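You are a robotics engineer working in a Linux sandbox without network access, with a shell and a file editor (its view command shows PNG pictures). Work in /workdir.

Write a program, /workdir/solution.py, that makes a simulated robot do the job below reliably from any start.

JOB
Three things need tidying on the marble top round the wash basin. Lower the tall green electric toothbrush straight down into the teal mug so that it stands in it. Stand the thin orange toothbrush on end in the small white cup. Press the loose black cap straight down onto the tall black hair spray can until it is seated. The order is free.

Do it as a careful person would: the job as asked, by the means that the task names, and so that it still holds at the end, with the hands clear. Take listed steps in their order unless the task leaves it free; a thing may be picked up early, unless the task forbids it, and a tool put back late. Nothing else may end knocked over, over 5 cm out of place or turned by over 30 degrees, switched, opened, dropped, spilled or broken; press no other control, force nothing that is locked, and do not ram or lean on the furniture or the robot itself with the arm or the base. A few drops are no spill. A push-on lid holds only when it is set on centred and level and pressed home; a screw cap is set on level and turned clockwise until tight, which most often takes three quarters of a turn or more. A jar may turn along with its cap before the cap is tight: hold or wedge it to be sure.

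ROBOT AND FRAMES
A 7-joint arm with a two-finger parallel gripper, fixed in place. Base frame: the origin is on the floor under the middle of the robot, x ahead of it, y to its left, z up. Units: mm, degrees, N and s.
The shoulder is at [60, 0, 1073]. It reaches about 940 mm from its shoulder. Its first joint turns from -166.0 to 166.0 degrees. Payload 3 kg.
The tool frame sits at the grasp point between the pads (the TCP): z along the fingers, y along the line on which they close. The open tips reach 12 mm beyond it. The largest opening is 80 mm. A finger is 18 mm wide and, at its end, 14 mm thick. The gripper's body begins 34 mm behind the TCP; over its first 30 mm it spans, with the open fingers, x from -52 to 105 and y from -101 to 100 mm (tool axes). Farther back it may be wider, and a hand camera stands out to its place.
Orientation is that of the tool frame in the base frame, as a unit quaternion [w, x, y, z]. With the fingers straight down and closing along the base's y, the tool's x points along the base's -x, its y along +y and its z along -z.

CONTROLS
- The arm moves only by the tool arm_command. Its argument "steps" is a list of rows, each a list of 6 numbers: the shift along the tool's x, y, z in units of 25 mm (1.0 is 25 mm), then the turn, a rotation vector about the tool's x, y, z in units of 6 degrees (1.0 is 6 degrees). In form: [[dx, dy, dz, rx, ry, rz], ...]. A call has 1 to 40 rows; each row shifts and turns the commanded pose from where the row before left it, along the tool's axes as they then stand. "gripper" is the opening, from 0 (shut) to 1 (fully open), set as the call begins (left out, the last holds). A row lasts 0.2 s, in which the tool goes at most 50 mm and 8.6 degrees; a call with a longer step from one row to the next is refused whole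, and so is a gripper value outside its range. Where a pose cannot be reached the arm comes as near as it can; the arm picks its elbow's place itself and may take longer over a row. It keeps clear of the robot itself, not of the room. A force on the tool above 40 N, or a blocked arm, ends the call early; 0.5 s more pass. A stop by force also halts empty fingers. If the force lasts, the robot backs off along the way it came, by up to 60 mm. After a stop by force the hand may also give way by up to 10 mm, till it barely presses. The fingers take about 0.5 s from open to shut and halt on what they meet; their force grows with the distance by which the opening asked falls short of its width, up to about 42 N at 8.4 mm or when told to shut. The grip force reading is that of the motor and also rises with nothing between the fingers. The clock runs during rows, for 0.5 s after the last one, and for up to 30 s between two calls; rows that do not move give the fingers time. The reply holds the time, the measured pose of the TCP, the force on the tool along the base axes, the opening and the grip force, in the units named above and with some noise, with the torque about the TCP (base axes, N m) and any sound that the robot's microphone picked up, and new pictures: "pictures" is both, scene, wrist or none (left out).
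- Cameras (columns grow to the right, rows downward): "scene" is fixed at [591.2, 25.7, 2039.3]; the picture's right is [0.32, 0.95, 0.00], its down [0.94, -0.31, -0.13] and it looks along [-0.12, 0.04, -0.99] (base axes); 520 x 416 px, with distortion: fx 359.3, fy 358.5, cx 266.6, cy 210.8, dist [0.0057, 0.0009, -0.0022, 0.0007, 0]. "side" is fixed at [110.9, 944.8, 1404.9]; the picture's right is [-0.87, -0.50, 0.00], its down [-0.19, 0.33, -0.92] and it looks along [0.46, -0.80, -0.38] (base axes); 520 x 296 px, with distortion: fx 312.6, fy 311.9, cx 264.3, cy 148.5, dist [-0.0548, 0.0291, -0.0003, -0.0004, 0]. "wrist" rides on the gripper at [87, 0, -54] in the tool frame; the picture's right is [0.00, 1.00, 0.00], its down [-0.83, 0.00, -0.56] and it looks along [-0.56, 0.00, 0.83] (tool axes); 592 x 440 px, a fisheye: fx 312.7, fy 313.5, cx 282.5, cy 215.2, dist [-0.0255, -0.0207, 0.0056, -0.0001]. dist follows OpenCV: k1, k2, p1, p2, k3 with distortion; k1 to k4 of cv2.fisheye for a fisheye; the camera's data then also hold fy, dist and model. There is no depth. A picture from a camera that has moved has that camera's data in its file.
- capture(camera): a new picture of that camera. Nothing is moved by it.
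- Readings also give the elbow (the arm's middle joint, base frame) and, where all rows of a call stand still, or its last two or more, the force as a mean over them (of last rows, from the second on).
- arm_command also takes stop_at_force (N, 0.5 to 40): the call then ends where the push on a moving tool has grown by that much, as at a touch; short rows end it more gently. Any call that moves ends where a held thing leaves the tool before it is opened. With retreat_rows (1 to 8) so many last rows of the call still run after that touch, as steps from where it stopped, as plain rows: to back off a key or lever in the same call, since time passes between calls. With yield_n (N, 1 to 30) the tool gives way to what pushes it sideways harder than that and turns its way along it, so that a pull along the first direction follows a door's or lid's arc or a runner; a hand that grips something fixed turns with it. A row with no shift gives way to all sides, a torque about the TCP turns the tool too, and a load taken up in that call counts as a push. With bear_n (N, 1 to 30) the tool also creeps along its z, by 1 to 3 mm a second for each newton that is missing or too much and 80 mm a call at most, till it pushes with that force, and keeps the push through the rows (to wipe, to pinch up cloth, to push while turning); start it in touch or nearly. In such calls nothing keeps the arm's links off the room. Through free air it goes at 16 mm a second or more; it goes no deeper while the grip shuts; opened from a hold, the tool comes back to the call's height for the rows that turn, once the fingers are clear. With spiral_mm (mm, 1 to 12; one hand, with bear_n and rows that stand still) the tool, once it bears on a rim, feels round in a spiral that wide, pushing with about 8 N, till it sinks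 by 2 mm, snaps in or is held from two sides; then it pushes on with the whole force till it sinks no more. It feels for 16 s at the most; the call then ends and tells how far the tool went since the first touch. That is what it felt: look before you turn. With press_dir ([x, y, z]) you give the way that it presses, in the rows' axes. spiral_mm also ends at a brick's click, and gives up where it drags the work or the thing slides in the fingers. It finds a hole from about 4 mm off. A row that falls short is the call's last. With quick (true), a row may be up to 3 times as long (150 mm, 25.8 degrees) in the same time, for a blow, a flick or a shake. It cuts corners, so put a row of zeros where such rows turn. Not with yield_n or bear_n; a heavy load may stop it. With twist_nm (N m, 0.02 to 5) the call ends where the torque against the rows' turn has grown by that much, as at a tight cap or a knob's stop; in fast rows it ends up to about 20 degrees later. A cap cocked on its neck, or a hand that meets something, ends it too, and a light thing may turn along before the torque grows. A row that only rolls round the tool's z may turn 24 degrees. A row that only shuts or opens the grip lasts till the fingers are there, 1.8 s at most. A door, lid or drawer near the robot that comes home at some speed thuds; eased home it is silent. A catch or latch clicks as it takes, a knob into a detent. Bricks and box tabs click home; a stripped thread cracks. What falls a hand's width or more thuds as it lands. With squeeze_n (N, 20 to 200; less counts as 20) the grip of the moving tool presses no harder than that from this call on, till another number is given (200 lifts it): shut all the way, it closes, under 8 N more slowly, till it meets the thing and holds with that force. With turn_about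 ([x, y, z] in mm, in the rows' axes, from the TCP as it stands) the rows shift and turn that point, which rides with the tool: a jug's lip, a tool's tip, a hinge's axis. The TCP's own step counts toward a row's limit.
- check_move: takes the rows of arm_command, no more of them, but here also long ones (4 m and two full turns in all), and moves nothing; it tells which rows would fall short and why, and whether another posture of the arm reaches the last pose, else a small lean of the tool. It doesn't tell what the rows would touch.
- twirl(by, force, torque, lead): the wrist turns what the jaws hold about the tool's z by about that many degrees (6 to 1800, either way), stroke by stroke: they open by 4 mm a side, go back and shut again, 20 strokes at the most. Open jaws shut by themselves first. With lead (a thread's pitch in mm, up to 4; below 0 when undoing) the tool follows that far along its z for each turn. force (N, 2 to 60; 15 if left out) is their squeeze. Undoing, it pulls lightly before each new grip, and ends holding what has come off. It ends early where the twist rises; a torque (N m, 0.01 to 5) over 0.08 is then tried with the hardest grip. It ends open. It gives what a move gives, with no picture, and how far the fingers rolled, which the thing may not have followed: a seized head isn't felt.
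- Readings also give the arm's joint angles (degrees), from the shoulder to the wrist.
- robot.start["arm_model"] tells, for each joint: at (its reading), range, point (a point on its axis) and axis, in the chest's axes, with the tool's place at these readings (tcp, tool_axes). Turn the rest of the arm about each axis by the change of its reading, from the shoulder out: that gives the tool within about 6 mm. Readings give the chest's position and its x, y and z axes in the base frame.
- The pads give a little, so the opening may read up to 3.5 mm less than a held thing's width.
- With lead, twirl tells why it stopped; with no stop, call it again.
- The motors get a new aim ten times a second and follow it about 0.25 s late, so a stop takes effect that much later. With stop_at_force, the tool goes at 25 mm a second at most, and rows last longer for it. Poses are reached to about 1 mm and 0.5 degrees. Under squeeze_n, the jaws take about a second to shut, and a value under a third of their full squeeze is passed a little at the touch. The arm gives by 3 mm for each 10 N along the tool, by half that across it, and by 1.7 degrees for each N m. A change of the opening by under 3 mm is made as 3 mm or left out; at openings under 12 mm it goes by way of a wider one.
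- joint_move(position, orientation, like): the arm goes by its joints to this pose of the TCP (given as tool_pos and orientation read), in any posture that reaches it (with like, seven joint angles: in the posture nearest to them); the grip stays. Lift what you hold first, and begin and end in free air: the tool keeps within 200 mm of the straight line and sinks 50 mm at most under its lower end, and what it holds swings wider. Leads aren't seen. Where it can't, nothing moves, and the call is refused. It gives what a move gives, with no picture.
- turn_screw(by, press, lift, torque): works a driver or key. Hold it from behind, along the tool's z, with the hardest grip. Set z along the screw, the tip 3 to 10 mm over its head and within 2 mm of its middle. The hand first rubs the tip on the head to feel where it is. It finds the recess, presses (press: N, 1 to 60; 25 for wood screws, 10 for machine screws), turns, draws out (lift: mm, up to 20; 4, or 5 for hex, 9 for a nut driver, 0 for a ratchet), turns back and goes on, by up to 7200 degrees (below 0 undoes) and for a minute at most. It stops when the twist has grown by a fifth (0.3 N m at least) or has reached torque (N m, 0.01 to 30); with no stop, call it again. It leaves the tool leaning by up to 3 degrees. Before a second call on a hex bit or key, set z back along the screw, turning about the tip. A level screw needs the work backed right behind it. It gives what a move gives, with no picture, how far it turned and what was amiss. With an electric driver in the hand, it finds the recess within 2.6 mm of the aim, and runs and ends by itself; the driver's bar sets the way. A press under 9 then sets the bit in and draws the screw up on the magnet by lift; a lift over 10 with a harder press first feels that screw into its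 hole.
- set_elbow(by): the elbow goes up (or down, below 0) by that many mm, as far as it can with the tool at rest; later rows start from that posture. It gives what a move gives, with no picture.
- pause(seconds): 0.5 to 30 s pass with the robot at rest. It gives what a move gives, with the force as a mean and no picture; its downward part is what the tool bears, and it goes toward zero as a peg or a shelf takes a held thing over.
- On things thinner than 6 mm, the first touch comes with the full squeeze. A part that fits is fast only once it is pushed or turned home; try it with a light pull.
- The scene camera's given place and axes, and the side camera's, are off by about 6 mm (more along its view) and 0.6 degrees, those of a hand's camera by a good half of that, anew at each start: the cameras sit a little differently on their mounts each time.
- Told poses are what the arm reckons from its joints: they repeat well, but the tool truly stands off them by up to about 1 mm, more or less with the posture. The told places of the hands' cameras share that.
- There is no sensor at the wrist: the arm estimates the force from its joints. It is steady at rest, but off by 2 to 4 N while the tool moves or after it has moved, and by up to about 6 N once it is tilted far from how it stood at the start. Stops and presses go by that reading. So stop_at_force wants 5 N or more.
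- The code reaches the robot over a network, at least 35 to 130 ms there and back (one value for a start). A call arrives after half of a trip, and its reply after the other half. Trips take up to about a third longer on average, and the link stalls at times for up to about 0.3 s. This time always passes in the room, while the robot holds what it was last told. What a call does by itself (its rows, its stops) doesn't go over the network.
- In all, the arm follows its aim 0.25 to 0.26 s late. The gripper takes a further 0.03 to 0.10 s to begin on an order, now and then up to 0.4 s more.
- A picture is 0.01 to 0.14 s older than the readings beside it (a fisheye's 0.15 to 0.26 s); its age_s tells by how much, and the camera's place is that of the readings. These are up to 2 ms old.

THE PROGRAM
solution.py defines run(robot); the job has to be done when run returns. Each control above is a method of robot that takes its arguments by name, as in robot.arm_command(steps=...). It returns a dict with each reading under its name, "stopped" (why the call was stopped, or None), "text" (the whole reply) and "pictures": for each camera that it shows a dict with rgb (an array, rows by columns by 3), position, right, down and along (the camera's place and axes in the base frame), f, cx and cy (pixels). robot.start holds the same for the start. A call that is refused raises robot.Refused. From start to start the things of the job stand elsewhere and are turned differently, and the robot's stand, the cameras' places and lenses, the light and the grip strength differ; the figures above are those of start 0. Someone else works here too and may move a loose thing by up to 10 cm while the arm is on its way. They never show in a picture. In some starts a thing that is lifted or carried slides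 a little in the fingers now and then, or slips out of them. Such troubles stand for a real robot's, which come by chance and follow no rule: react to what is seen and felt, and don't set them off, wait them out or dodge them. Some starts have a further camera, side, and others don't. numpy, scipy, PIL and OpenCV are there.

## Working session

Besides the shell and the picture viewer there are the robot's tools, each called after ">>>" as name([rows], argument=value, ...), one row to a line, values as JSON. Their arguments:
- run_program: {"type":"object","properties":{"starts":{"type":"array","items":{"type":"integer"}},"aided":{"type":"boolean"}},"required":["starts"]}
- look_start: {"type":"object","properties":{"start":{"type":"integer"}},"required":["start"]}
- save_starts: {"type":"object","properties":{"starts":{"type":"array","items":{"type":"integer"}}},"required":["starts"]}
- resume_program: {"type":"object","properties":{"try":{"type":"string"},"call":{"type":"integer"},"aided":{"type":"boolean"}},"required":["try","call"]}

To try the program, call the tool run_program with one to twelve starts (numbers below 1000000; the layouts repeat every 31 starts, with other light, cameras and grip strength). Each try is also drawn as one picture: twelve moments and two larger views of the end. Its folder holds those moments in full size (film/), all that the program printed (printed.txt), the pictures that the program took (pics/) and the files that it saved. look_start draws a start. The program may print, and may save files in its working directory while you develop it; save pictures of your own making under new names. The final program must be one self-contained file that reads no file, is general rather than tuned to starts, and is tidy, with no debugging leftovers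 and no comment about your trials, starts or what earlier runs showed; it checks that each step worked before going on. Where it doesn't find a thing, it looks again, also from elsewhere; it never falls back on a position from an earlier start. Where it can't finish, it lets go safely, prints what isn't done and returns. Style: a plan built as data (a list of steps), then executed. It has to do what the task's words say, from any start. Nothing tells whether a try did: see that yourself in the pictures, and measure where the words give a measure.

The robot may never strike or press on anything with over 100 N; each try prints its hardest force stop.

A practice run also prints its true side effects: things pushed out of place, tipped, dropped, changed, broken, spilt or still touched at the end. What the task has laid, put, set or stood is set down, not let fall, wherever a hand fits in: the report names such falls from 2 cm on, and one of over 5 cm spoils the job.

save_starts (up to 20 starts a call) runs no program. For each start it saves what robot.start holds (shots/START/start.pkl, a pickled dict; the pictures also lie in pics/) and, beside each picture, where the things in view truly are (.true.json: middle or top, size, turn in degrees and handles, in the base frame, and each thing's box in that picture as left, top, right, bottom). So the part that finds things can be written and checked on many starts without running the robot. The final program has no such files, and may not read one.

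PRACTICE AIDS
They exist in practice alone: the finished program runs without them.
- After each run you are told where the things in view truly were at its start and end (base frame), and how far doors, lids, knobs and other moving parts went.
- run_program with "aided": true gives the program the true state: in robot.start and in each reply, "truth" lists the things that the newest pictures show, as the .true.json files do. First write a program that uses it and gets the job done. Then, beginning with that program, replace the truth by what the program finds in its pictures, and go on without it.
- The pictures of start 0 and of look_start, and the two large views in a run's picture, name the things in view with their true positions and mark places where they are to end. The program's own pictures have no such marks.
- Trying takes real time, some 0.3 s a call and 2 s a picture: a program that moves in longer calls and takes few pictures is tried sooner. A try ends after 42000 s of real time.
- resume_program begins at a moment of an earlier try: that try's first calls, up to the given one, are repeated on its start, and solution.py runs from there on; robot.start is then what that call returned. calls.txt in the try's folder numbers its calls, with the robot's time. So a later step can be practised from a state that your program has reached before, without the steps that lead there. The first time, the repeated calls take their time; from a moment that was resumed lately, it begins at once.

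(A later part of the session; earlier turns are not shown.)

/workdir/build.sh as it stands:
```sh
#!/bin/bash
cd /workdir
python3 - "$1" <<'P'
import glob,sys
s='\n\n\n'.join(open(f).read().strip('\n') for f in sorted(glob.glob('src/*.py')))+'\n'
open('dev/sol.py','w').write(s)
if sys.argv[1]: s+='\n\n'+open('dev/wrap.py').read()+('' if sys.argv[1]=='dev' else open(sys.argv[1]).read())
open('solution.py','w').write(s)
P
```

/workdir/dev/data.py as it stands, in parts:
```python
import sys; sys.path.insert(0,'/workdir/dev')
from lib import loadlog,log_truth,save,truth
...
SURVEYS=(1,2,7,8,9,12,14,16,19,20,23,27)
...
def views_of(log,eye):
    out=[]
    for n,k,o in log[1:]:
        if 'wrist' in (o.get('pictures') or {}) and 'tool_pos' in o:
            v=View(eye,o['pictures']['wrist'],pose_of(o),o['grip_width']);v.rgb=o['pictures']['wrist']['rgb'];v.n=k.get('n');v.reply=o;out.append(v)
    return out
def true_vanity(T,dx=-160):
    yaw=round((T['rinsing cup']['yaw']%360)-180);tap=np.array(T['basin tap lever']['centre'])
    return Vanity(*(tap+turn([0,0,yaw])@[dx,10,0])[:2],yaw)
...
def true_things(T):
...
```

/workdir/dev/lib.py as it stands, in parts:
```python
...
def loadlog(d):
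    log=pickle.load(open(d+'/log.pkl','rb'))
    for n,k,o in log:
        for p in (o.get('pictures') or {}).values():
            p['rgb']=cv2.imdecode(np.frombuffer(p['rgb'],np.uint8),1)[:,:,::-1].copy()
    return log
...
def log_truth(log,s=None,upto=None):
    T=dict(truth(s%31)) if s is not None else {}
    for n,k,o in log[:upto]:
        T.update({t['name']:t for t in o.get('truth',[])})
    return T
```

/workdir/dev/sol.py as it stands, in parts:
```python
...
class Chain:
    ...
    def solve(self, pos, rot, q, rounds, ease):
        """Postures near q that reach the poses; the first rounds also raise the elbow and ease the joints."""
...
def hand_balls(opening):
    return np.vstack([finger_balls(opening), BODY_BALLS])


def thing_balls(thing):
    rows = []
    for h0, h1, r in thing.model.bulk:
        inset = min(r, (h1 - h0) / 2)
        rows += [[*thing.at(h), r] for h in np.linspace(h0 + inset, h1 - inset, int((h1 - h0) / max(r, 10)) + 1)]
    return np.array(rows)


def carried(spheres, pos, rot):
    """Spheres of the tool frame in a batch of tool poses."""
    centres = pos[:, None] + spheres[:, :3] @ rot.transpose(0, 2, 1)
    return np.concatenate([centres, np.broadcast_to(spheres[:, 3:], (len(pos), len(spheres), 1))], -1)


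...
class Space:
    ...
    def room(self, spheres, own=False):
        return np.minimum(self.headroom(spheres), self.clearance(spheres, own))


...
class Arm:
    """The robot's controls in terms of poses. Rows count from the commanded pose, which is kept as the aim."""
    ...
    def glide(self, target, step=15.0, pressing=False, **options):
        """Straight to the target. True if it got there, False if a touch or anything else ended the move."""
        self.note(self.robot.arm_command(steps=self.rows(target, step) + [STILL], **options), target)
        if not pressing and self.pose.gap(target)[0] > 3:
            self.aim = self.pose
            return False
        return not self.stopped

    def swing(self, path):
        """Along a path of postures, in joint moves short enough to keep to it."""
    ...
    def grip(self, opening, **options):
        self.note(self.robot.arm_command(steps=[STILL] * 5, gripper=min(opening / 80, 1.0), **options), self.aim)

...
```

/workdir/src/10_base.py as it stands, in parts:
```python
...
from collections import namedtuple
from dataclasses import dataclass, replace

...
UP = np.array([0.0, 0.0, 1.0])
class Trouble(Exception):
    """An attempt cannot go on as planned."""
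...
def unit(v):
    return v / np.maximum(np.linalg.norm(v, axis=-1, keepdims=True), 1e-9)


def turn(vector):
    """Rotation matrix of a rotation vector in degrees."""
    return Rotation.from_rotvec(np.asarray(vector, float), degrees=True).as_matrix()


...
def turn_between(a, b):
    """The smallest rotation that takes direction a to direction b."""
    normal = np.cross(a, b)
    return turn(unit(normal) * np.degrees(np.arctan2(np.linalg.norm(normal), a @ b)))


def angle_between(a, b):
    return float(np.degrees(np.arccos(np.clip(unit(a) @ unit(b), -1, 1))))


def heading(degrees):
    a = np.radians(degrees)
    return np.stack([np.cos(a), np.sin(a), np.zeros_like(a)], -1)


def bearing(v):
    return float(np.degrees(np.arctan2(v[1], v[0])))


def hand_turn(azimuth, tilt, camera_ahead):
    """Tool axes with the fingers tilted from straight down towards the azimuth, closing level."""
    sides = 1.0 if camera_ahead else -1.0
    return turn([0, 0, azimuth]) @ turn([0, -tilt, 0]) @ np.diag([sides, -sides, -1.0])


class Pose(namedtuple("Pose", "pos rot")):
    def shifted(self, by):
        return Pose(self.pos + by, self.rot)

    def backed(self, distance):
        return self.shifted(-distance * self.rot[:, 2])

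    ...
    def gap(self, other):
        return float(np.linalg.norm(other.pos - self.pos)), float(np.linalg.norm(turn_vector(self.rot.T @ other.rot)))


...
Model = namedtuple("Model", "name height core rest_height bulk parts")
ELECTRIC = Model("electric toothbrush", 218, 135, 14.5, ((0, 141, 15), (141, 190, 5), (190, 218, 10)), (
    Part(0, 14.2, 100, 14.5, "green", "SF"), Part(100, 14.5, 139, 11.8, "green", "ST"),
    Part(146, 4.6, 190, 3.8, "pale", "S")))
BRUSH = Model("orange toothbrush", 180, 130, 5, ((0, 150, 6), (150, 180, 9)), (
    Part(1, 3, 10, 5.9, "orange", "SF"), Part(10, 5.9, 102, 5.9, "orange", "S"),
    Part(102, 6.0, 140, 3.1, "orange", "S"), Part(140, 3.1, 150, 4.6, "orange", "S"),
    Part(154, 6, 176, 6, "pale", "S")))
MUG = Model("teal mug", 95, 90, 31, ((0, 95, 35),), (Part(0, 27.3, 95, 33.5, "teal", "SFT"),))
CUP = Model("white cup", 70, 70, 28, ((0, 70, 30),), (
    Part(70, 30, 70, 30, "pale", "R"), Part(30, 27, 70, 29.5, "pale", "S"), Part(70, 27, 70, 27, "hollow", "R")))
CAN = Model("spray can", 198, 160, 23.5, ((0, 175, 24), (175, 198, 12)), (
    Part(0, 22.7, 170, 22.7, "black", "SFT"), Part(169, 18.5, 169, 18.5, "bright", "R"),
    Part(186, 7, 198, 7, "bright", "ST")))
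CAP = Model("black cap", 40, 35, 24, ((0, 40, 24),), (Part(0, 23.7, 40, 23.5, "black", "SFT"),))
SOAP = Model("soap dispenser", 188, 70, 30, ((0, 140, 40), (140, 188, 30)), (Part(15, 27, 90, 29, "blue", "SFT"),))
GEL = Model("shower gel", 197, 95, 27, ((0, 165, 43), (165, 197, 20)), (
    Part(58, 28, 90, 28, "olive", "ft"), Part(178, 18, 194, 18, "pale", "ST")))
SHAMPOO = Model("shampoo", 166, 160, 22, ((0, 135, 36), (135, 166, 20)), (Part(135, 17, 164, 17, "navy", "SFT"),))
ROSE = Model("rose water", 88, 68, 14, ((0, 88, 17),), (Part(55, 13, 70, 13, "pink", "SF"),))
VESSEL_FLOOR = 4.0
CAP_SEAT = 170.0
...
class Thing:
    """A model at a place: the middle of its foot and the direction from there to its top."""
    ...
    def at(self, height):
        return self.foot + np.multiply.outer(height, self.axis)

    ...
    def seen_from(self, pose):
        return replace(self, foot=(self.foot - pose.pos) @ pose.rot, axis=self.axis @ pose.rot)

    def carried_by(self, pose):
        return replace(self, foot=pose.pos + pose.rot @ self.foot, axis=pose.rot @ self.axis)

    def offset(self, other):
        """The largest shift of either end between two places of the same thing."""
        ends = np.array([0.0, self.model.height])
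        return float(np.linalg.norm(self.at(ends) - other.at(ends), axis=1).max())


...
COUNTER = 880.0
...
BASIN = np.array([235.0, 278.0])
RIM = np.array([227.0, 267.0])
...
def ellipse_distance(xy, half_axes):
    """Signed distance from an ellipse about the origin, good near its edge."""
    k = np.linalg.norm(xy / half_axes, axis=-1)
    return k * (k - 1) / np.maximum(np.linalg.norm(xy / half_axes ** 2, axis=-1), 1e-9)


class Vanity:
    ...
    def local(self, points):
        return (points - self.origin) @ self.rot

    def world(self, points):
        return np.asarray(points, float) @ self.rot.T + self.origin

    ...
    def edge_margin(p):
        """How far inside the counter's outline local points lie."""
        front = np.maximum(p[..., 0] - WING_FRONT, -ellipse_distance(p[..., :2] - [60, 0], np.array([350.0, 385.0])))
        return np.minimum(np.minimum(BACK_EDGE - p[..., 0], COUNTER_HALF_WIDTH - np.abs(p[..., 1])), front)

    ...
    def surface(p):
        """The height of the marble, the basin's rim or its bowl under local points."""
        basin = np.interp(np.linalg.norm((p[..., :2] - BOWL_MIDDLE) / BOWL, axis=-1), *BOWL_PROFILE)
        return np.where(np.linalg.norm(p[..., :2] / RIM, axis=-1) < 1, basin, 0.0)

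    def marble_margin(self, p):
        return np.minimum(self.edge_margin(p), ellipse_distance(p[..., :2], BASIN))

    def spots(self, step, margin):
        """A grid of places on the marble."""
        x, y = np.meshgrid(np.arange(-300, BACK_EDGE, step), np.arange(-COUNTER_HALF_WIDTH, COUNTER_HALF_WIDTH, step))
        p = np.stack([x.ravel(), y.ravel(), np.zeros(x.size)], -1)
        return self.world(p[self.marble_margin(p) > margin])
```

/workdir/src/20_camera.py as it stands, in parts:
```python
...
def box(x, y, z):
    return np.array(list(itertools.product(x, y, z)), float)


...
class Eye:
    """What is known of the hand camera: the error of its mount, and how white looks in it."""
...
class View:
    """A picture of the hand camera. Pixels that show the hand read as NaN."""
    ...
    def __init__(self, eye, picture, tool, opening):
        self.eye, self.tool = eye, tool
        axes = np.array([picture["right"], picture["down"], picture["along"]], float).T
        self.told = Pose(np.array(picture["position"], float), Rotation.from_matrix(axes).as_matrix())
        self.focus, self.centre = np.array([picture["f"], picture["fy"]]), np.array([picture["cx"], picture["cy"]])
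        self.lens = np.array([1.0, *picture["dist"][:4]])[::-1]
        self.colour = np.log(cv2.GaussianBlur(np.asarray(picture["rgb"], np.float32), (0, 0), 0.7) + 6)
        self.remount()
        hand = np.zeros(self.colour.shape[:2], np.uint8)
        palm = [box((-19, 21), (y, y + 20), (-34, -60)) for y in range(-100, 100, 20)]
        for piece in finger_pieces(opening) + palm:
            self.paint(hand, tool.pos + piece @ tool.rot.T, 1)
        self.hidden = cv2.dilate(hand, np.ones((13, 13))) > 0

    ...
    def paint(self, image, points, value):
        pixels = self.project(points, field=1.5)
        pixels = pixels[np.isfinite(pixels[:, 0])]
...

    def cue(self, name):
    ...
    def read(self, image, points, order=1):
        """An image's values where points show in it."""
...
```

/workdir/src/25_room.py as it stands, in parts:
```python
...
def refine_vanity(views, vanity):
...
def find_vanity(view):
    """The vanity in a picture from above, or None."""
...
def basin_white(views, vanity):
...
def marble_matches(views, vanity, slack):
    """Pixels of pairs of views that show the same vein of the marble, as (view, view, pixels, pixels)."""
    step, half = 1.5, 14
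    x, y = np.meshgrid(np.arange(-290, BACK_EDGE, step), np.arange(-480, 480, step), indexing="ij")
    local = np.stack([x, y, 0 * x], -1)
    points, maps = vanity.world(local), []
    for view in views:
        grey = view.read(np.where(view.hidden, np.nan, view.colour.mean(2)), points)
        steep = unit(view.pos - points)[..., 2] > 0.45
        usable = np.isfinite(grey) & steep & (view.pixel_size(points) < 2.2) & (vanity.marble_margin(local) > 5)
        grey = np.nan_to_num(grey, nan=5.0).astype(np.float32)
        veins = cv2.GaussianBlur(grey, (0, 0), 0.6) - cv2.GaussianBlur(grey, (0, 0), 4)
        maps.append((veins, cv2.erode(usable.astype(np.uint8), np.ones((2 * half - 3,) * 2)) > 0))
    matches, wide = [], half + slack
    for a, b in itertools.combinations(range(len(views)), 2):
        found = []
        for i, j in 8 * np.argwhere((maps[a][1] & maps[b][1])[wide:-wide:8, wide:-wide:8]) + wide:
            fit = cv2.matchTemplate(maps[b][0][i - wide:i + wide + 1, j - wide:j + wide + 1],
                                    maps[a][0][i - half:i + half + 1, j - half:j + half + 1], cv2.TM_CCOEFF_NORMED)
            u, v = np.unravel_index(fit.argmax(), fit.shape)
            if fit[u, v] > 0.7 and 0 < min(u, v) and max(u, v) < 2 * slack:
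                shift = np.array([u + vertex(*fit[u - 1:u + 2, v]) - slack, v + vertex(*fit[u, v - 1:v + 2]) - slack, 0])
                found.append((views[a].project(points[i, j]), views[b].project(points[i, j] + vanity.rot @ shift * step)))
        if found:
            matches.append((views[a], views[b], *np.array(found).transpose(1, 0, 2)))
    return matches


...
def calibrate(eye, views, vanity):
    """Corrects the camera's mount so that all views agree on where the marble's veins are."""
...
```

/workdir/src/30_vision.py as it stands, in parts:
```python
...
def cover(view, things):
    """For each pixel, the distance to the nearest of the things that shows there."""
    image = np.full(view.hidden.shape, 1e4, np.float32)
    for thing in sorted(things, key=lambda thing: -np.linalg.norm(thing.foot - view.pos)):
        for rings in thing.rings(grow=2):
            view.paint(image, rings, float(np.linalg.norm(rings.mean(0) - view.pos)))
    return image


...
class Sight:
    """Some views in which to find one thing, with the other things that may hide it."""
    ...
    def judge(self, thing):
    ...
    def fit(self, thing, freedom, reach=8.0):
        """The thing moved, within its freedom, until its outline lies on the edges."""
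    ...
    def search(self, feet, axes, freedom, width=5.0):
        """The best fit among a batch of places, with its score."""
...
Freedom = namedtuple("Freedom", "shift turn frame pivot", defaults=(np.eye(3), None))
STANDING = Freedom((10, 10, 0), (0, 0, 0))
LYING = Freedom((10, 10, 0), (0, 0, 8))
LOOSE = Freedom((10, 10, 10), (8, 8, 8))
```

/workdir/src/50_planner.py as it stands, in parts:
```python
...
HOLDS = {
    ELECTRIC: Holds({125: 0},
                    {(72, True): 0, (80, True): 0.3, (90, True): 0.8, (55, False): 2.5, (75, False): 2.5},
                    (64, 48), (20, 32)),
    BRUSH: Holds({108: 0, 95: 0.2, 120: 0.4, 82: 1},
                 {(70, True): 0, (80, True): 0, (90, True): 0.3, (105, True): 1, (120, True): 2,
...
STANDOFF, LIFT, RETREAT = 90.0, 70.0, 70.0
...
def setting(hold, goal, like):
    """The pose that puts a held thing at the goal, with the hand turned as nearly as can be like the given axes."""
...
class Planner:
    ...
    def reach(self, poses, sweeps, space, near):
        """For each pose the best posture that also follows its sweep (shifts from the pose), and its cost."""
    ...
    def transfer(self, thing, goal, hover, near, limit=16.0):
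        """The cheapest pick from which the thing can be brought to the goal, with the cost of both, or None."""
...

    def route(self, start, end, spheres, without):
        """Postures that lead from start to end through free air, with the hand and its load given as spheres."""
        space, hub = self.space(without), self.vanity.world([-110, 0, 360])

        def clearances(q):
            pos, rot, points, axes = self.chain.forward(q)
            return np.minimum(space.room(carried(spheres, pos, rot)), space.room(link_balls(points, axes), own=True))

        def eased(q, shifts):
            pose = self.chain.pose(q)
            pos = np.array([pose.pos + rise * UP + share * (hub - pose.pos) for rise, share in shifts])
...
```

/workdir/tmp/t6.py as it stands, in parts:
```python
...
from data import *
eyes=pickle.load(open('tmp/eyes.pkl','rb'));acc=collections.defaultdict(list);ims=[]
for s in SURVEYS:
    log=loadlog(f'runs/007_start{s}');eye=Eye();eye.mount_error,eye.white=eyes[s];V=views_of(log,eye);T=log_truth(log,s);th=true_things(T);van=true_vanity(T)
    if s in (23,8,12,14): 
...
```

```bash
cd /workdir; cat > src/35_tracker.py <<'E'
# ---------------------------------------------------------------- keeping track of what is where

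# Where each of the loose things belongs: in or on what, and with its foot how high above the foot of that.
SEATS = {ELECTRIC: (MUG, VESSEL_FLOOR), BRUSH: (CUP, VESSEL_FLOOR), CAP: (CAN, CAP_SEAT)}
NEEDED = (MUG, ELECTRIC, CUP, BRUSH, CAN, CAP)
BYSTANDERS = (SOAP, GEL, SHAMPOO, ROSE)
# The score from which an outline counts as found.
FOUND = {MUG: 0.6, ELECTRIC: 0.5, CUP: 0.5, BRUSH: 0.45, CAN: 0.35, CAP: 0.5, SOAP: 0.3, GEL: 0.3, SHAMPOO: 0.4, ROSE: 0.4}


class Tracker:
    """The places of the things that are not in the hand, each with the views that show it there."""

    def __init__(self, vanity):
        self.vanity, self.things, self.evidence = vanity, {}, {}

    def sight(self, model, views):
        return Sight(views, model, [thing for thing in self.things.values() if thing.model is not model])

    def forget(self, model):
        return self.things.pop(model, None)

    def goal(self, model):
        target, height = SEATS[model]
        return Thing(model, self.things[target].at(height), UP)

    def free_spots(self, model, spots, around):
        keep = np.ones(len(spots), bool) if around is None else np.linalg.norm((spots - around)[:, :2], axis=1) < 150
        for other in self.things.values():
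            if other.model is not model and other.tilt < 10 and other.foot[2] < COUNTER + 2:
                keep &= np.linalg.norm((spots - other.foot)[:, :2], axis=1) > other.model.bulk[0][2]
        return spots[keep]

    def lying(self, model, views, around):
        """Places of a thing that lies on the marble or in the basin, about the spots that show its colour."""
        def resting(points):
            height = COUNTER + self.vanity.surface(self.vanity.local(points)) + model.rest_height
            return np.column_stack([points[:, :2], height])

        spots = resting(self.free_spots(model, self.vanity.spots(5, basin_too=True), around))
        colour = sum(np.nan_to_num(view.read(view.cue(model.parts[0].cue), spots)) for view in views)
        middles = spots[np.argsort(-colour)[:200]]
        half = np.repeat(heading(np.arange(0, 360, 6.0)), len(middles), 0) * model.core / 2
        middles = np.tile(middles, (60, 1))
        feet, ends = resting(middles - half), resting(middles + half)
        return feet, unit(ends - feet)

    def seated(self, model):
        """Places of a thing in or on what it belongs to, upright or leaning."""
        goal, target = self.goal(model), SEATS[model][0]
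        play = 4.0 if model is CAP else target.bulk[0][2] - 4 - model.bulk[0][2]
        shifts = np.vstack([[0, 0, 0], play * heading(np.arange(0, 360, 30.0)), play / 2 * heading(np.arange(0, 360, 60.0))])
        feet, mouths = np.repeat(shifts, len(shifts), 0), np.tile(shifts, (len(shifts), 1))
        return goal.foot + feet, unit(mouths - feet + min(target.height, model.height) * UP)

    def candidates(self, model, views, around):
        """Batches of places where a thing may be, each with its freedom and a handicap for being unusual."""
        if model is not BRUSH:
            spots = self.free_spots(model, self.vanity.spots(6), around)
            yield spots, np.tile(UP, (len(spots), 1)), STANDING, 0.0
        if model in SEATS:
            if SEATS[model][0] in self.things:
                yield *self.seated(model), LOOSE, 0.05
            feet, axes = self.lying(model, views, around)
            flat = np.maximum(feet[:, 2], feet[:, 2] + axes[:, 2]) + np.abs(axes[:, 2]) == COUNTER + model.rest_height
            handicap = 0.0 if model is BRUSH else 0.1
            yield feet[flat], axes[flat], LYING, handicap
            yield feet[~flat], axes[~flat], LOOSE, handicap + 0.08

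    def best_place(self, model, views, around=None):
        sight, best = self.sight(model, views), (None, -1.0, None)
        for feet, axes, freedom, handicap in self.candidates(model, views, around):
            if len(feet):
                thing, score = sight.search(feet, axes, freedom)
                if score - handicap > best[1]:
                    best = thing, score - handicap, freedom
        return best

    def find(self, model, views):
        """Looks for a thing all over the vanity."""
        self.forget(model)
        thing, score, freedom = self.best_place(model, views)
        if score > FOUND[model]:
            self.things[model], self.evidence[model] = thing, (views, freedom)
        return model in self.things

    def follow(self, model, view, closely):
        """Brings a thing's place up to date with a new view. False if it has moved or is gone."""
        thing, (views, freedom), sight = self.things[model], self.evidence[model], self.sight(model, [view])
        stay, shown = sight.judge(thing)
        if (closely or shown > 0.5) and (shown < 0.3 or stay < FOUND[model] + 0.25):
            other, score, its_freedom = self.best_place(model, [view], thing.at(model.core / 2))
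            if score > max(FOUND[model], stay + 0.2) and other.offset(thing) > 6 and sight.judge(other)[1] > 0.4:
                self.things[model], self.evidence[model] = other, ([view], its_freedom)
                return False
            if shown > 0.5 and max(stay, score) < FOUND[model] / 2:
                self.forget(model)
                return False
        if closely and shown > 0.2:
            views = views[-3:] + [view]
            self.things[model], self.evidence[model] = self.sight(model, views).fit(thing, freedom, 4), (views, freedom)
        return True

    def in_hand(self, hold, view):
        """How the thing sits between the fingers now, given how it sat; it can slide and swivel between the pads."""
        sight, tool = Sight([view], hold.model, []), view.tool
        freedom = Freedom((4, 0.7, 4), (0.7, 6, 0.7), tool.rot, tool.pos)
        span = min(hold.model.height / 4, 36)
        guesses = []
        for along, across, swivel in box(np.arange(-span, span + 1, 4), (-5, 0, 5), np.arange(-42, 43, 6)):
            rot = turn([0, swivel, 0])
            foot = hold.foot + along * hold.axis + across * np.cross([0, 1, 0], hold.axis)
            guesses.append((tool.pos + tool.rot @ rot @ foot, tool.rot @ rot @ hold.axis))
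        same = sight.fit(hold.carried_by(tool), freedom, 5)
        slid, score = sight.search(*np.array(guesses).transpose(1, 0, 2), freedom, width=3.0)
        stay = sight.judge(same)[0]
        return (slid if score > stay + 0.05 else same).seen_from(tool), max(score, stay)

    def is_seated(self, model):
        if model not in self.things or SEATS[model][0] not in self.things:
            return False
        thing, goal, target = self.things[model], self.goal(model), SEATS[model][0]
        if model is CAP:
            return thing.offset(goal) < 5
        mouth = thing.at((target.height - VESSEL_FLOOR) / max(thing.axis[2], 0.1))
        astray = np.linalg.norm(np.array([thing.foot, mouth])[:, :2] - goal.foot[:2], axis=1).max()
        return thing.tilt < 50 and astray < target.bulk[0][2] and abs(thing.foot[2] - goal.foot[2]) < 20
E
cat > src/70_skills.py <<'E'
# ---------------------------------------------------------------- doing the work

# A job: the thing to move, the grip's force, how high above its seat it hovers, and how it is finished there.
Job = namedtuple("Job", "words item squeeze hover finish")

# Where the hand camera looks from, in the vanity's frame: the TCP, and the fingers' azimuth, tilt and camera side.
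LEFT_LOOKOUTS = (((20, 250, 300), 20, 0, False), ((-20, 190, 290), 50, 45, True))
RIGHT_LOOKOUTS = (((0, -170, 290), -45, 45, True), ((20, -250, 300), -15, 0, False))
OTHER_LOOKOUTS = (((-120, 0, 300), 0, 10, False), ((-130, 340, 300), 0, 30, True), ((90, 130, 300), 90, 40, True),
                  ((90, -110, 300), -90, 40, True), ((-130, -330, 300), 0, 30, True))
# Stands for whatever may be on the counter, as long as that has not been looked at.
UNKNOWN = Model("unknown", 225, 0, 0, ((0, 225, 560),), ())


class Tidier:
    def __init__(self, robot):
        self.arm, self.tracker, self.planner = Arm(robot), None, None
        self.held, self.taken_from, self.snapped = None, None, False

    # ---- getting about and looking

    def travel(self, pose, near=None):
        """Through free air to a pose, in the posture nearest to the given one or else in the best."""
        chain = self.arm.chain
        if near is None:
            q, cost = self.planner.reach([pose], np.zeros((1, 0, 3)), self.planner.space(), self.arm.q)
            good = np.isfinite(cost)
        else:
            q, good = chain.solve(pose.pos[None], pose.rot[None], near[None], 20, 0)
        if not good[0]:
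            raise Trouble("a pose is out of reach")
        spheres = hand_balls(self.arm.opening)
        if self.held:
            spheres = np.vstack([spheres, thing_balls(self.held)])
        self.arm.swing(self.planner.route(self.arm.q, q[0], spheres))

    def picture(self):
        """A new view; the hold on what is in the hand is checked in it and brought up to date."""
        view = self.arm.look()
        if self.held:
            self.check_grip()
            hold, score = self.tracker.in_hand(self.held, view)
            if score > FOUND[hold.model] / 2:
                self.held = hold
            view.load = self.held.carried_by(view.tool)
        return view

    def look(self, *closely):
        """Looks whether everything is still in its place, and measures the named things anew."""
        view = self.picture()
        moved = [model for model in NEEDED
                 if model in self.tracker.things and not self.tracker.follow(model, view, model in closely)]
        if moved:
            raise Trouble(f"the {moved[0].name} is no longer where it was")
        return view

    def look_from(self, lookouts):
        vanity, views = self.tracker.vanity, []
        for place, azimuth, tilt, camera_ahead in lookouts:
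            try:
                self.travel(Pose(vanity.world(place), hand_turn(vanity.yaw + azimuth, tilt, camera_ahead)))
                views.append(self.picture())
            except Trouble as trouble:
                print(f"skipping a view: {trouble}")
        return views

    def locate(self, models, views):
        """Finds things in the views, and looks from further places as long as one of the job is missing."""
        models = [model for model in models if not (self.held and self.held.model is model)]
        for model in models:
            self.tracker.forget(model)
        for model in 2 * models:
            self.tracker.find(model, views)
        for lookout in OTHER_LOOKOUTS:
            missing = [model for model in models if model in NEEDED and model not in self.tracker.things]
            if missing:
                views = views + self.look_from([lookout])
                for model in missing:
                    _ = self.tracker.find(model, views) or self.tracker.find(model, views[-1:])

    def find_the_vanity(self):
        chain = self.arm.chain
        self.arm.grip(80)
        for azimuth, radius in ((0, 270), (-40, 270), (40, 270), (0, 350), (-85, 270), (85, 270)):
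            pose = Pose(chain.shoulder + radius * heading(azimuth) + 280 * UP, hand_turn(azimuth, 0, False))
            q, _ = chain.solve(pose.pos[None], pose.rot[None], np.array([[azimuth, -30, 0, 110, 0, 90, 0.0]]), 40, 25)
            self.arm.swing(q)
            view = self.arm.look()
            vanity = find_vanity(view)
            if vanity:
                return vanity, view
        raise Trouble("the wash basin is nowhere to be seen")

    def survey(self):
        """Finds the vanity, calibrates the camera on its marble and finds the things on it."""
        vanity, overview = self.find_the_vanity()
        self.tracker = Tracker(vanity)
        self.planner = Planner(self.arm.chain, vanity, {UNKNOWN: Thing(UNKNOWN, vanity.origin, UP)})
        views = [overview] + self.look_from((RIGHT_LOOKOUTS + LEFT_LOOKOUTS[::-1])[i] for i in (1, 3, 2, 0))
        self.arm.eye.white = basin_white(views, vanity)
        calibrate(self.arm.eye, views, vanity)
        self.tracker.vanity = self.planner.vanity = refine_vanity(views, vanity)[0]
        self.locate(NEEDED + BYSTANDERS, views)
        self.planner.things = self.tracker.things

    def survey_again(self):
        known, vanity = self.planner.things, self.tracker.vanity
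        self.planner.things = dict(known) if self.held else {**known, UNKNOWN: Thing(UNKNOWN, vanity.origin, UP)}
        try:
            self.locate(NEEDED, self.look_from(LEFT_LOOKOUTS + RIGHT_LOOKOUTS))
        finally:
            self.planner.things = known

    @contextmanager
    def close_in(self):
        """Work near the things: after any trouble the hand goes back to where it began."""
        way_out = self.arm.aim
        try:
            yield
        except Trouble:
            self.arm.glide(way_out, step=10)
            raise

    def feel(self, target, step=4.0, force=8.0):
        """A move that is to touch nothing."""
        if not self.arm.glide(target, step, stop_at_force=force):
            raise Trouble("something is in the hand's way")

    # ---- taking a thing up

    def pose_at(self, pose, thing):
        """A pose that was planned for a thing, kept up with the latest measure of that thing's place."""
        now = self.tracker.things[thing.model]
        rot = turn_between(thing.axis, now.axis)
        return Pose(now.foot + rot @ (pose.pos - thing.foot), rot @ pose.rot)

    def drag(self, thing, press, shift):
        """Slides a lying thing over the marble under the light press of the shut fingers."""
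        self.arm.grip(0, squeeze_n=200)
        self.travel(press.pose.shifted(STANDOFF * UP), press.q)
        with self.close_in():
            for height in (30, 7):
                self.look(thing.model)
                self.feel(self.pose_at(press.pose, thing).shifted(height * UP), step=8)
            self.look(thing.model)
            if self.arm.glide(self.pose_at(press.pose, thing).shifted(-5 * UP), 1.5, stop_at_force=6):
                raise Trouble(f"the fingers did not meet the {thing.model.name}")
        pressed = self.arm.pose.shifted(-1.5 * UP)
        self.arm.glide(pressed, pressing=True)
        self.arm.glide(pressed.shifted(shift), step=6, pressing=True, stop_at_force=12)
        self.arm.glide(self.arm.aim.shifted(STANDOFF * UP))
        self.arm.grip(80)
        self.locate([thing.model], [self.picture()] + self.look_from(self.lookouts(thing.foot + shift)[:1]))

    def lookouts(self, place):
        return LEFT_LOOKOUTS if self.tracker.vanity.local(place)[1] > 0 else RIGHT_LOOKOUTS

    def take(self, job, thing, pick):
        """Closes in on the thing with a look at each stage, grips it and lifts it."""
        self.arm.grip(pick.opening)
        self.travel(pick.pose.backed(STANDOFF), pick.q)
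        with self.close_in():
            for distance in (35, 0):
                self.look(thing.model)
                self.feel(self.pose_at(pick.pose, thing).backed(distance), step=5)
            self.look(thing.model)
            self.arm.grip(0, squeeze_n=job.squeeze)
            narrowest, widest = HOLDS[thing.model].widths
            if not narrowest < self.arm.opening < widest:
                self.arm.grip(pick.opening)
                self.tracker.forget(thing.model)
                raise Trouble(f"the fingers missed the {thing.model.name}")
        self.taken_from = self.tracker.forget(thing.model)
        hold = self.taken_from.seen_from(self.arm.pose)
        self.held = replace(hold, foot=hold.foot * [1, 0, 1], axis=unit(hold.axis * [1, 0, 1]))
        self.arm.glide(self.arm.aim.shifted(LIFT * UP), step=8)
        self.picture()

    def fetch(self, job):
        """Takes the job's thing up; one that lies too cramped for a good grasp is first slid to a better place."""
        for slides_left in (2, 1, 0):
            self.require(job)
            thing, goal = self.tracker.things[job.item], self.tracker.goal(job.item)
            pick = self.planner.transfer(thing, goal, job.hover, self.arm.q)
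            cost = pick.cost if pick else 20
            flat = self.tracker.evidence[job.item][1] is LYING
            slide = flat and slides_left and cost > 3.5 and self.planner.drag(thing, goal, job.hover, self.arm.q, cost + 1)
            if slide:
                self.drag(thing, *slide)
            elif pick:
                return self.take(job, thing, pick)
            else:
                raise Trouble(f"there is no room to grasp the {thing.model.name}")

    def check_grip(self):
        if self.arm.opening < 3:
            name, self.held = self.held.model.name, None
            raise Trouble(f"the {name} slipped out of the fingers")

    # ---- putting it in its place

    def over_seat(self, job, height):
        """Looks, and gives the pose that has the held thing upright and centred so high above its seat."""
        self.look(SEATS[job.item][0])
        return setting(self.held, self.tracker.goal(job.item), self.arm.aim.rot).shifted(height * UP)

    def deliver(self, job):
        places = self.planner.places(self.held, self.tracker.goal(job.item), job.hover, self.arm.q)
        if not places:
            self.put_back()
            raise Trouble(f"the {job.item.name} cannot be set in its place the way it is held")
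        place = places[0]
        hover = place.pose.shifted(job.hover * UP)
        self.travel(self.planner.vantage(hover, place.q, self.held), place.q)
        with self.close_in():
            self.steer(self.over_seat(job, job.hover), hover, step=10)
        with self.close_in():
            self.steer(self.over_seat(job, job.hover), hover)
            job.finish(self, job, place)
        self.let_go(place.opening)

    def steer(self, target, planned, step=5.0):
        distance, angle = planned.gap(target)
        if distance > 20 or angle > 10:
            raise Trouble(f"the {self.held.model.name} has shifted in the fingers")
        self.feel(target, step)

    def lower_in(self, job, place):
        """Straight down into the vessel until the floor is felt."""
        depth = SEATS[job.item][0].height - VESSEL_FLOOR
        for height in (depth + 8, depth - 30):
            self.steer(self.over_seat(job, height), place.pose.shifted(height * UP))
        floor = self.over_seat(job, 0)
        floor = Pose(np.append(self.arm.aim.pos[:2], floor.pos[2]), self.arm.aim.rot)
        if self.arm.glide(floor.shifted(8 * UP), 5, stop_at_force=6):
            self.arm.glide(floor.shifted(-10 * UP), 1.5, stop_at_force=6)
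        self.check_grip()

    def press_on(self, job, place):
        """Straight down onto the can, then harder and harder until the cap snaps home."""
        self.steer(self.over_seat(job, 12), place.pose.shifted(12 * UP))
        self.steer(self.over_seat(job, 12), place.pose.shifted(12 * UP))
        seat = self.arm.aim.shifted(-12 * UP)
        self.arm.glide(seat.shifted(-8 * UP), 1.2, stop_at_force=6)
        self.snapped = "snap" in self.arm.heard
        self.check_grip()
        if self.arm.pose.pos[2] > seat.pos[2] + 7:
            raise Trouble("the cap met the can too early")
        self.push()

    def push(self):
        for _ in range(8):
            if self.snapped or self.arm.force[2] > 29:
                break
            self.arm.glide(self.arm.aim.shifted(-2 * UP), 1.0, pressing=True)
            self.snapped = "snap" in self.arm.heard
        self.arm.glide(Pose(self.arm.aim.pos + UP * (self.arm.pose.pos[2] - self.arm.aim.pos[2]), self.arm.aim.rot))

    def let_go(self, opening):
        thing, self.held = self.held.carried_by(self.arm.pose), None
        self.arm.grip(opening)
        self.tracker.things[thing.model], self.tracker.evidence[thing.model] = thing, ([], LOOSE)
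        self.arm.glide(self.arm.aim.backed(RETREAT), step=8)

    def put_back(self):
        """Sets the held thing down where it was taken from."""
        places = self.planner.places(self.held, self.taken_from, LIFT, self.arm.q)
        if not places:
            raise Trouble(f"there is no room to put the {self.held.model.name} down")
        self.travel(places[0].pose.shifted(LIFT * UP), places[0].q)
        self.arm.glide(places[0].pose.shifted(-8 * UP), 2.5, stop_at_force=6)
        self.let_go(places[0].opening)

    # ---- whole jobs

    def require(self, job):
        for model in (SEATS[job.item][0], job.item)[:1 if self.held else 2]:
            if model not in self.tracker.things:
                raise Trouble(f"the {model.name} is nowhere to be seen")

    def is_done(self, job):
        return self.tracker.is_seated(job.item) and (job.item is not CAP or self.snapped)

    def attempt(self, job):
        if self.held:
            self.arm.look()
            self.check_grip()
        if any(model not in self.tracker.things for model in NEEDED if not (self.held and self.held.model is model)):
            self.survey_again()
        if self.is_done(job):
            return
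        if not self.held:
            self.fetch(job)
        self.require(job)
        self.deliver(job)
        target = SEATS[job.item][0]
        views = [self.picture()]
        self.arm.grip(80)
        self.locate([target, job.item], views + self.look_from(self.lookouts(self.tracker.things[target].foot)[1:]))

    def perform(self, job):
        for _ in range(8):
            if not self.is_done(job):
                try:
                    self.attempt(job)
                except (Trouble, self.arm.robot.Refused) as trouble:
                    print(f"{job.words}: {trouble}")
        if self.held:
            self.put_back()


JOBS = (
    Job("stand the electric toothbrush in the mug", ELECTRIC, 200, 116, Tidier.lower_in),
    Job("stand the orange toothbrush in the cup", BRUSH, 200, 91, Tidier.lower_in),
    Job("press the cap onto the spray can", CAP, 20, 50, Tidier.press_on),
)
PLAN = [(Tidier.survey,), *((Tidier.perform, job) for job in JOBS)]


def run(robot):
    tidier = Tidier(robot)
    for step, *arguments in PLAN:
        step(tidier, *arguments)
    for job in JOBS:
        print(("done: " if tidier.is_done(job) else "NOT done: ") + job.words)
E
python3 - <<'E'
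s=open('/workdir/src/10_base.py').read()
s=s.replace('from dataclasses import','from contextlib import contextmanager\nfrom dataclasses import')
s=s.replace('''    def spots(self, step, margin):
        """A grid of places on the marble."""''','''    def spots(self, step, basin_too=False):
        """A grid of places on the marble."""''').replace('p[self.marble_margin(p) > margin]','p[(self.edge_margin(p) if basin_too else self.marble_margin(p)) > 0]')
s=s.replace('ellipse_distance(p[..., :2], BASIN))','ellipse_distance(p[..., :2], RIM))')
open('/workdir/src/10_base.py','w').write(s)
s=open('/workdir/src/25_room.py').read()
s=s.replace('(vanity.marble_margin(local) > 5)','(vanity.marble_margin(local) > 12)')
open('/workdir/src/25_room.py','w').write(s)
s=open('/workdir/src/20_camera.py').read()
s=s.replace('self.eye, self.tool = eye, tool','self.eye, self.tool, self.load = eye, tool, None')
open('/workdir/src/20_camera.py','w').write(s)
s=open('/workdir/src/30_vision.py').read()
s=s.replace('''    for thing in sorted(things, key=lambda thing: -np.linalg.norm(thing.foot - view.pos)):
        for rings in thing.rings(grow=2):
            view.paint(image, rings, float(np.linalg.norm(rings.mean(0) - view.pos)))
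''','''    pieces = [ring for thing in things + ([view.load] if view.load else []) for ring in thing.rings(grow=2)]
    for distance, k in sorted(((np.linalg.norm(p - view.pos, axis=1).min(), k) for k, p in enumerate(pieces)), reverse=True):
        view.paint(image, pieces[k], float(distance))
''')
open('/workdir/src/30_vision.py','w').write(s)
s=open('/workdir/src/50_planner.py').read()
s=s.replace('def route(self, start, end, spheres, without):','''def vantage(self, hover, q, hold):
        """A pose a little short of the hover, from where the camera sees past the held thing."""
        space, spheres = self.space(), np.vstack([hand_balls(30), thing_balls(hold)])
        back = -unit(hover.rot[:, 2] * [1, 1, 0])
        for distance, rise in ((70, 0), (60, 25), (40, 10), (20, 0)):
            pos = hover.pos + np.linspace(0.2, 1, 5)[:, None] * (distance * back + rise * UP)
            _, good = self.chain.solve(pos, hover.rot[None], np.tile(q, (5, 1)), 20, 0)
            if good.all() and space.room(carried(spheres, pos, np.tile(hover.rot, (5, 1, 1)))).min() > 5:
                return Pose(pos[-1], hover.rot)
        return hover

    def route(self, start, end, spheres):''').replace('space, hub = self.space(without), ','space, hub = self.space(), ')
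open('/workdir/src/50_planner.py','w').write(s)
E
cat > dev/wrap.py <<'E'
import pickle as _pickle, time as _time
class _Spy:
    def __init__(s, robot):
        s._r, s.start, s.Refused, s.log = robot, robot.start, robot.Refused, []
        s._note('start', {}, robot.start); s.n = 0
    def _note(s, name, kw, o):
        s.log.append((name, kw, o))
    def __getattr__(s, name):
        def call(**kw):
            s.n += 1
            try: o = getattr(s._r, name)(**kw)
            except s.Refused as e:
                print('   #%d REFUSED %s %s' % (s.n, name, e)); raise
            s._note(name, dict(kw, n=s.n), o)
            if o.get('stopped') or o.get('heard'): _say('#%d %s stop=%s heard=%s F=%s at %s w=%s' % (s.n, name, str(o.get('stopped'))[:110], o.get('heard'), o.get('ft_force'), o.get('tool_pos'), o.get('grip_width')))
            return o
        return call
_TRACE = []
def _say(t): _TRACE.append(t)
_print = print
def print(*a): _print('[#%d]' % SPY.n, *a); _say(' '.join(map(str, a)))
_TN = {ELECTRIC: 'electric toothbrush', BRUSH: 'toothbrush', MUG: 'tooth mug', CUP: 'rinsing cup', CAN: 'hair spray can', CAP: 'hair spray can cap'}
def _err(t):
    if t is None: return 'None'
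    c = t.at(t.model.height / 2); s = '%s c=%s tilt=%.0f b=%.0f' % (t.model.name.split()[-1], np.round(c, 1), t.tilt, bearing(t.axis))
    for n, k, o in SPY.log[::-1]:
        if o.get('pictures'):
            for x in o.get('truth') or []:
                if x['name'] == _TN.get(t.model):
                    p = np.array(x.get('centre', x.get('top')), float); d = c - p
                    if 'centre' not in x: d[2] = 0
                    s += ' ERR=%s truetilt=%s' % (np.round(d, 1), x.get('tilt'))
            break
    return s
def _hook(cls, name, after):
    f = getattr(cls, name)
    def g(self, *a, **k):
        r = f(self, *a, **k); after(self, r, *a); return r
    setattr(cls, name, g)
_hook(Tracker, 'best_place', lambda s, r, m, v, *a: _say('#%d  search %s score %.2f %s' % (SPY.n, 'near' if a else 'all', r[1], _err(r[0]))))
_hook(Tracker, 'follow', lambda s, r, m, v, c: (c or not r) and _say('#%d follow %s %s %s' % (SPY.n, r, _err(s.things.get(m)), np.round(s.sight(m, [v]).judge(s.things[m]), 2) if m in s.things else m.name)))
_hook(Tracker, 'in_hand', lambda s, r, h, v: _say('#%d in hand %.2f s=%.1f slant=%.1f off=%.1f w=%.1f %s' % (SPY.n, r[1], -r[0].foot @ r[0].axis, angle_between(-r[0].axis, UP), np.cross(r[0].foot, r[0].axis)[1], SPY.log[-1][2]['grip_width'], _err(r[0].carried_by(v.tool)))))
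_hook(Planner, 'transfer', lambda s, r, t, *a: _say('#%d transfer %s %s' % (SPY.n, t.model.name, r and 'cost %.1f w%d' % (r.cost, r.opening))))
_hook(Planner, 'drag', lambda s, r, t, *a: _say('#%d drag %s' % (SPY.n, r and r[1])))
_f = View.__init__
def _vi(s, *a):
    _f(s, *a); s.n = SPY.n
View.__init__ = _vi
_STATE = []
_hook(Tidier, 'picture', lambda s, r: _STATE.append((SPY.n, {m.name: (t.foot, t.axis) for m, t in s.tracker.things.items()}, s.held and (s.held.model.name, s.held.foot, s.held.axis), s.arm.eye.mount_error.copy(), s.arm.eye.white.copy(), (*s.tracker.vanity.origin[:2], s.tracker.vanity.yaw))))
_run = globals().get('run')
def run(robot):
    spy = _Spy(robot); t = _time.process_time(); globals()['SPY'] = spy
    try: _run(spy)
    finally:
        _print('cpu %.0f s' % (_time.process_time() - t))
        for n, k, o in spy.log:
            for p in (o.get('pictures') or {}).values():
                p['rgb'] = cv2.imencode('.png', np.asarray(p['rgb'])[:, :, ::-1])[1].tobytes()
        _pickle.dump(spy.log, open('log.pkl', 'wb')); _pickle.dump(_STATE, open('state.pkl', 'wb')); open('trace.txt', 'w').write('\n'.join(_TRACE) + '\n')
E
./build.sh dev; cat > tmp/t7.py <<'E'
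import sys,time,pickle; sys.path.insert(0,'/workdir/dev')
from data import *
eyes=pickle.load(open('tmp/eyes.pkl','rb'))
MS=NEEDED+BYSTANDERS
print('   ',*[f'{m.name[:15]:15s}' for m in MS])
for s in SURVEYS:
    log=loadlog(f'runs/007_start{s}');eye=Eye();eye.mount_error,eye.white=eyes[s];V=views_of(log,eye);T=log_truth(log,s);th=true_things(T);van=true_vanity(T)
    tr=Tracker(van);t0=time.time();row=[]
    for m in 2*MS: tr.find(m,V)
    t1=time.time()-t0
    for m in MS:
        t=tr.things.get(m)
        if t is None: row.append('   none        ');continue
        sc=tr.sight(m,V).judge(t)[0]
        # best false positive: blank the true one out
        si=tr.sight(m,V);fp=-1
        for f,a,fr,h in tr.candidates(m,V,None):
            ok=np.linalg.norm((f+a*m.core/2-t.at(m.core/2)),axis=1)>(110 if m in(BRUSH,ELECTRIC) else 45)
            if ok.any():
                o,x=si.search(f[ok],a[ok],fr)
                if o.offset(t)>25: fp=max(fp,x-h)
        row.append(f'{t.offset(th[m]) if m in th else 0:4.0f} {sc:.2f} {fp:.2f}|')
    print(f'{s:3d}',*row,f'{t1:.0f}s',flush=True)
E
python3 tmp/t7.py
```

```text
    teal mug        electric toothb white cup       orange toothbru spray can       black cap       soap dispenser  shower gel      shampoo         rose water     
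  1    3 0.97 -1.00|    3 0.86 0.18|    3 0.77 0.34|    3 0.87 0.15|    2 0.64 0.20|    2 0.85 0.40|   13 0.62 0.17|    6 0.53 0.28|    1 0.77 0.24|    0 0.82 0.05| 11s
  2    1 0.97 -1.00|    2 1.00 0.15|    1 0.79 0.36|    1 0.86 0.22|    1 0.64 0.23|    1 0.91 0.40|   11 0.61 -1.00|    9 0.49 0.29|    1 0.86 0.28|    0 0.77 0.07| 11s
  7    1 0.98 -1.00|    2 0.92 0.29|    2 0.77 0.36|    2 0.95 0.19|    2 0.60 0.23|    2 0.86 0.38|   13 0.63 0.24|    8 0.61 0.28|    2 0.82 0.28|    0 0.82 0.06| 11s
  8    2 0.95 -1.00|    3 0.92 0.11|    2 0.78 0.25|    3 0.75 0.41|    3 0.56 0.28|    2 0.92 0.57|   12 0.59 0.26|    9 0.56 0.21|    2 0.78 0.31|    0 0.83 0.05| 11s
  9    1 0.96 -1.00|    1 0.78 0.18|    1 0.72 0.41|    3 0.84 0.52|    1 0.58 0.24|    1 0.85 0.33|   14 0.62 -1.00|    7 0.52 0.27|    2 0.79 0.29|    0 0.75 0.06| 10s
 12    1 0.97 -1.00|    1 0.89 0.25|    0 0.79 0.31|    1 0.82 0.28|    2 0.67 0.27|    2 0.82 0.43|   13 0.61 -1.00|    8 0.52 0.21|    3 0.83 0.29|    0 0.79 0.09| 10s
 14    2 0.96 -1.00|    2 0.89 0.48|    2 0.79 0.33|    3 0.92 0.32|    3 0.61 0.23|    2 0.81 0.39|   12 0.59 0.19|    8 0.56 0.25|    3 0.79 0.39|    0 0.79 0.12| 10s
 16    3 0.94 -1.00|    1 0.95 0.15|    2 0.79 0.28|    2 0.85 0.32|    4 0.62 0.31|    3 0.90 0.33|   12 0.59 0.30|    9 0.59 0.44|    4 0.82 0.31|    0 0.84 0.09| 10s
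 19    1 0.95 -1.00|    1 0.82 0.16|    1 0.72 0.39|    4 0.83 0.44|    2 0.47 0.20|    2 0.83 0.34|   14 0.63 0.20|    7 0.54 0.24|    3 0.71 0.30|    0 0.67 0.11| 11s
 20    1 0.97 -1.00|    1 0.86 0.19|    1 0.79 0.39|    3 0.88 0.40|    1 0.53 0.20|    1 0.85 0.41|   10 0.62 0.19|    6 0.58 0.32|    1 0.87 0.29|    0 0.72 0.11| 10s
 23    1 0.96 0.43|    1 0.92 0.26|    1 0.79 0.33|  207 0.63 0.12|    1 0.61 0.23|    1 0.88 0.48|   10 0.59 0.18|    6 0.59 0.22|    1 0.81 0.30|    0 0.85 0.06| 10s
 27    2 0.95 -1.00|    2 0.84 0.15|    2 0.81 0.36|    3 0.88 0.39|    2 0.53 0.25|    1 0.89 0.36|   11 0.61 -1.00|    9 0.66 0.51|    2 0.79 0.29|    0 0.79 0.11| 10s
```

```bash
cd /workdir; python3 - <<'E'
s=open('/workdir/src/35_tracker.py').read()
a=s.index("        middles = spots[np.argsort(-colour)[:200]]");b=s.index("        return feet, unit(ends - feet)")
s=s[:a]+'''        spot, angle, share = box(np.argsort(-colour)[:120], np.arange(0, 360, 6.0), (0.2, 0.5, 0.8)).T
        core = model.core * heading(angle)
        feet = resting(spots[spot.astype(int)] - share[:, None] * core)
        ends = resting(feet + core)
'''+s[b:]
s=s.replace("flat = np.maximum(feet[:, 2], feet[:, 2] + axes[:, 2]) + np.abs(axes[:, 2]) == COUNTER + model.rest_height","flat = np.isclose(feet[:, 2], COUNTER + model.rest_height) & np.isclose(axes[:, 2], 0)")
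s=s.replace("BRUSH: 0.45, CAN: 0.35, CAP: 0.5,","BRUSH: 0.5, CAN: 0.35, CAP: 0.6,")
open('/workdir/src/35_tracker.py','w').write(s)
E
./build.sh dev; sed -i 's/^for s in SURVEYS/for s in (23,8,9)/' tmp/t7.py; python3 tmp/t7.py
```

```text
    teal mug        electric toothb white cup       orange toothbru spray can       black cap       soap dispenser  shower gel      shampoo         rose water     
 23    1 0.96 0.43|    1 0.92 0.26|    1 0.79 0.33|  206 0.63 0.11|    1 0.61 0.23|    1 0.88 0.48|   10 0.59 0.18|    6 0.59 0.22|    1 0.81 0.30|    0 0.85 0.06| 10s
  8    2 0.95 -1.00|    3 0.92 0.16|    2 0.78 0.25|    3 0.75 0.32|    3 0.56 0.28|    2 0.92 0.57|   12 0.59 0.26|    9 0.56 0.21|    2 0.78 0.31|    0 0.83 0.05| 11s
  9    1 0.96 -1.00|    1 0.78 0.18|    1 0.72 0.41|    3 0.84 0.50|    1 0.58 0.24|    1 0.85 0.33|   14 0.62 -1.00|    7 0.52 0.27|    2 0.79 0.29|    0 0.75 0.06| 11s
```

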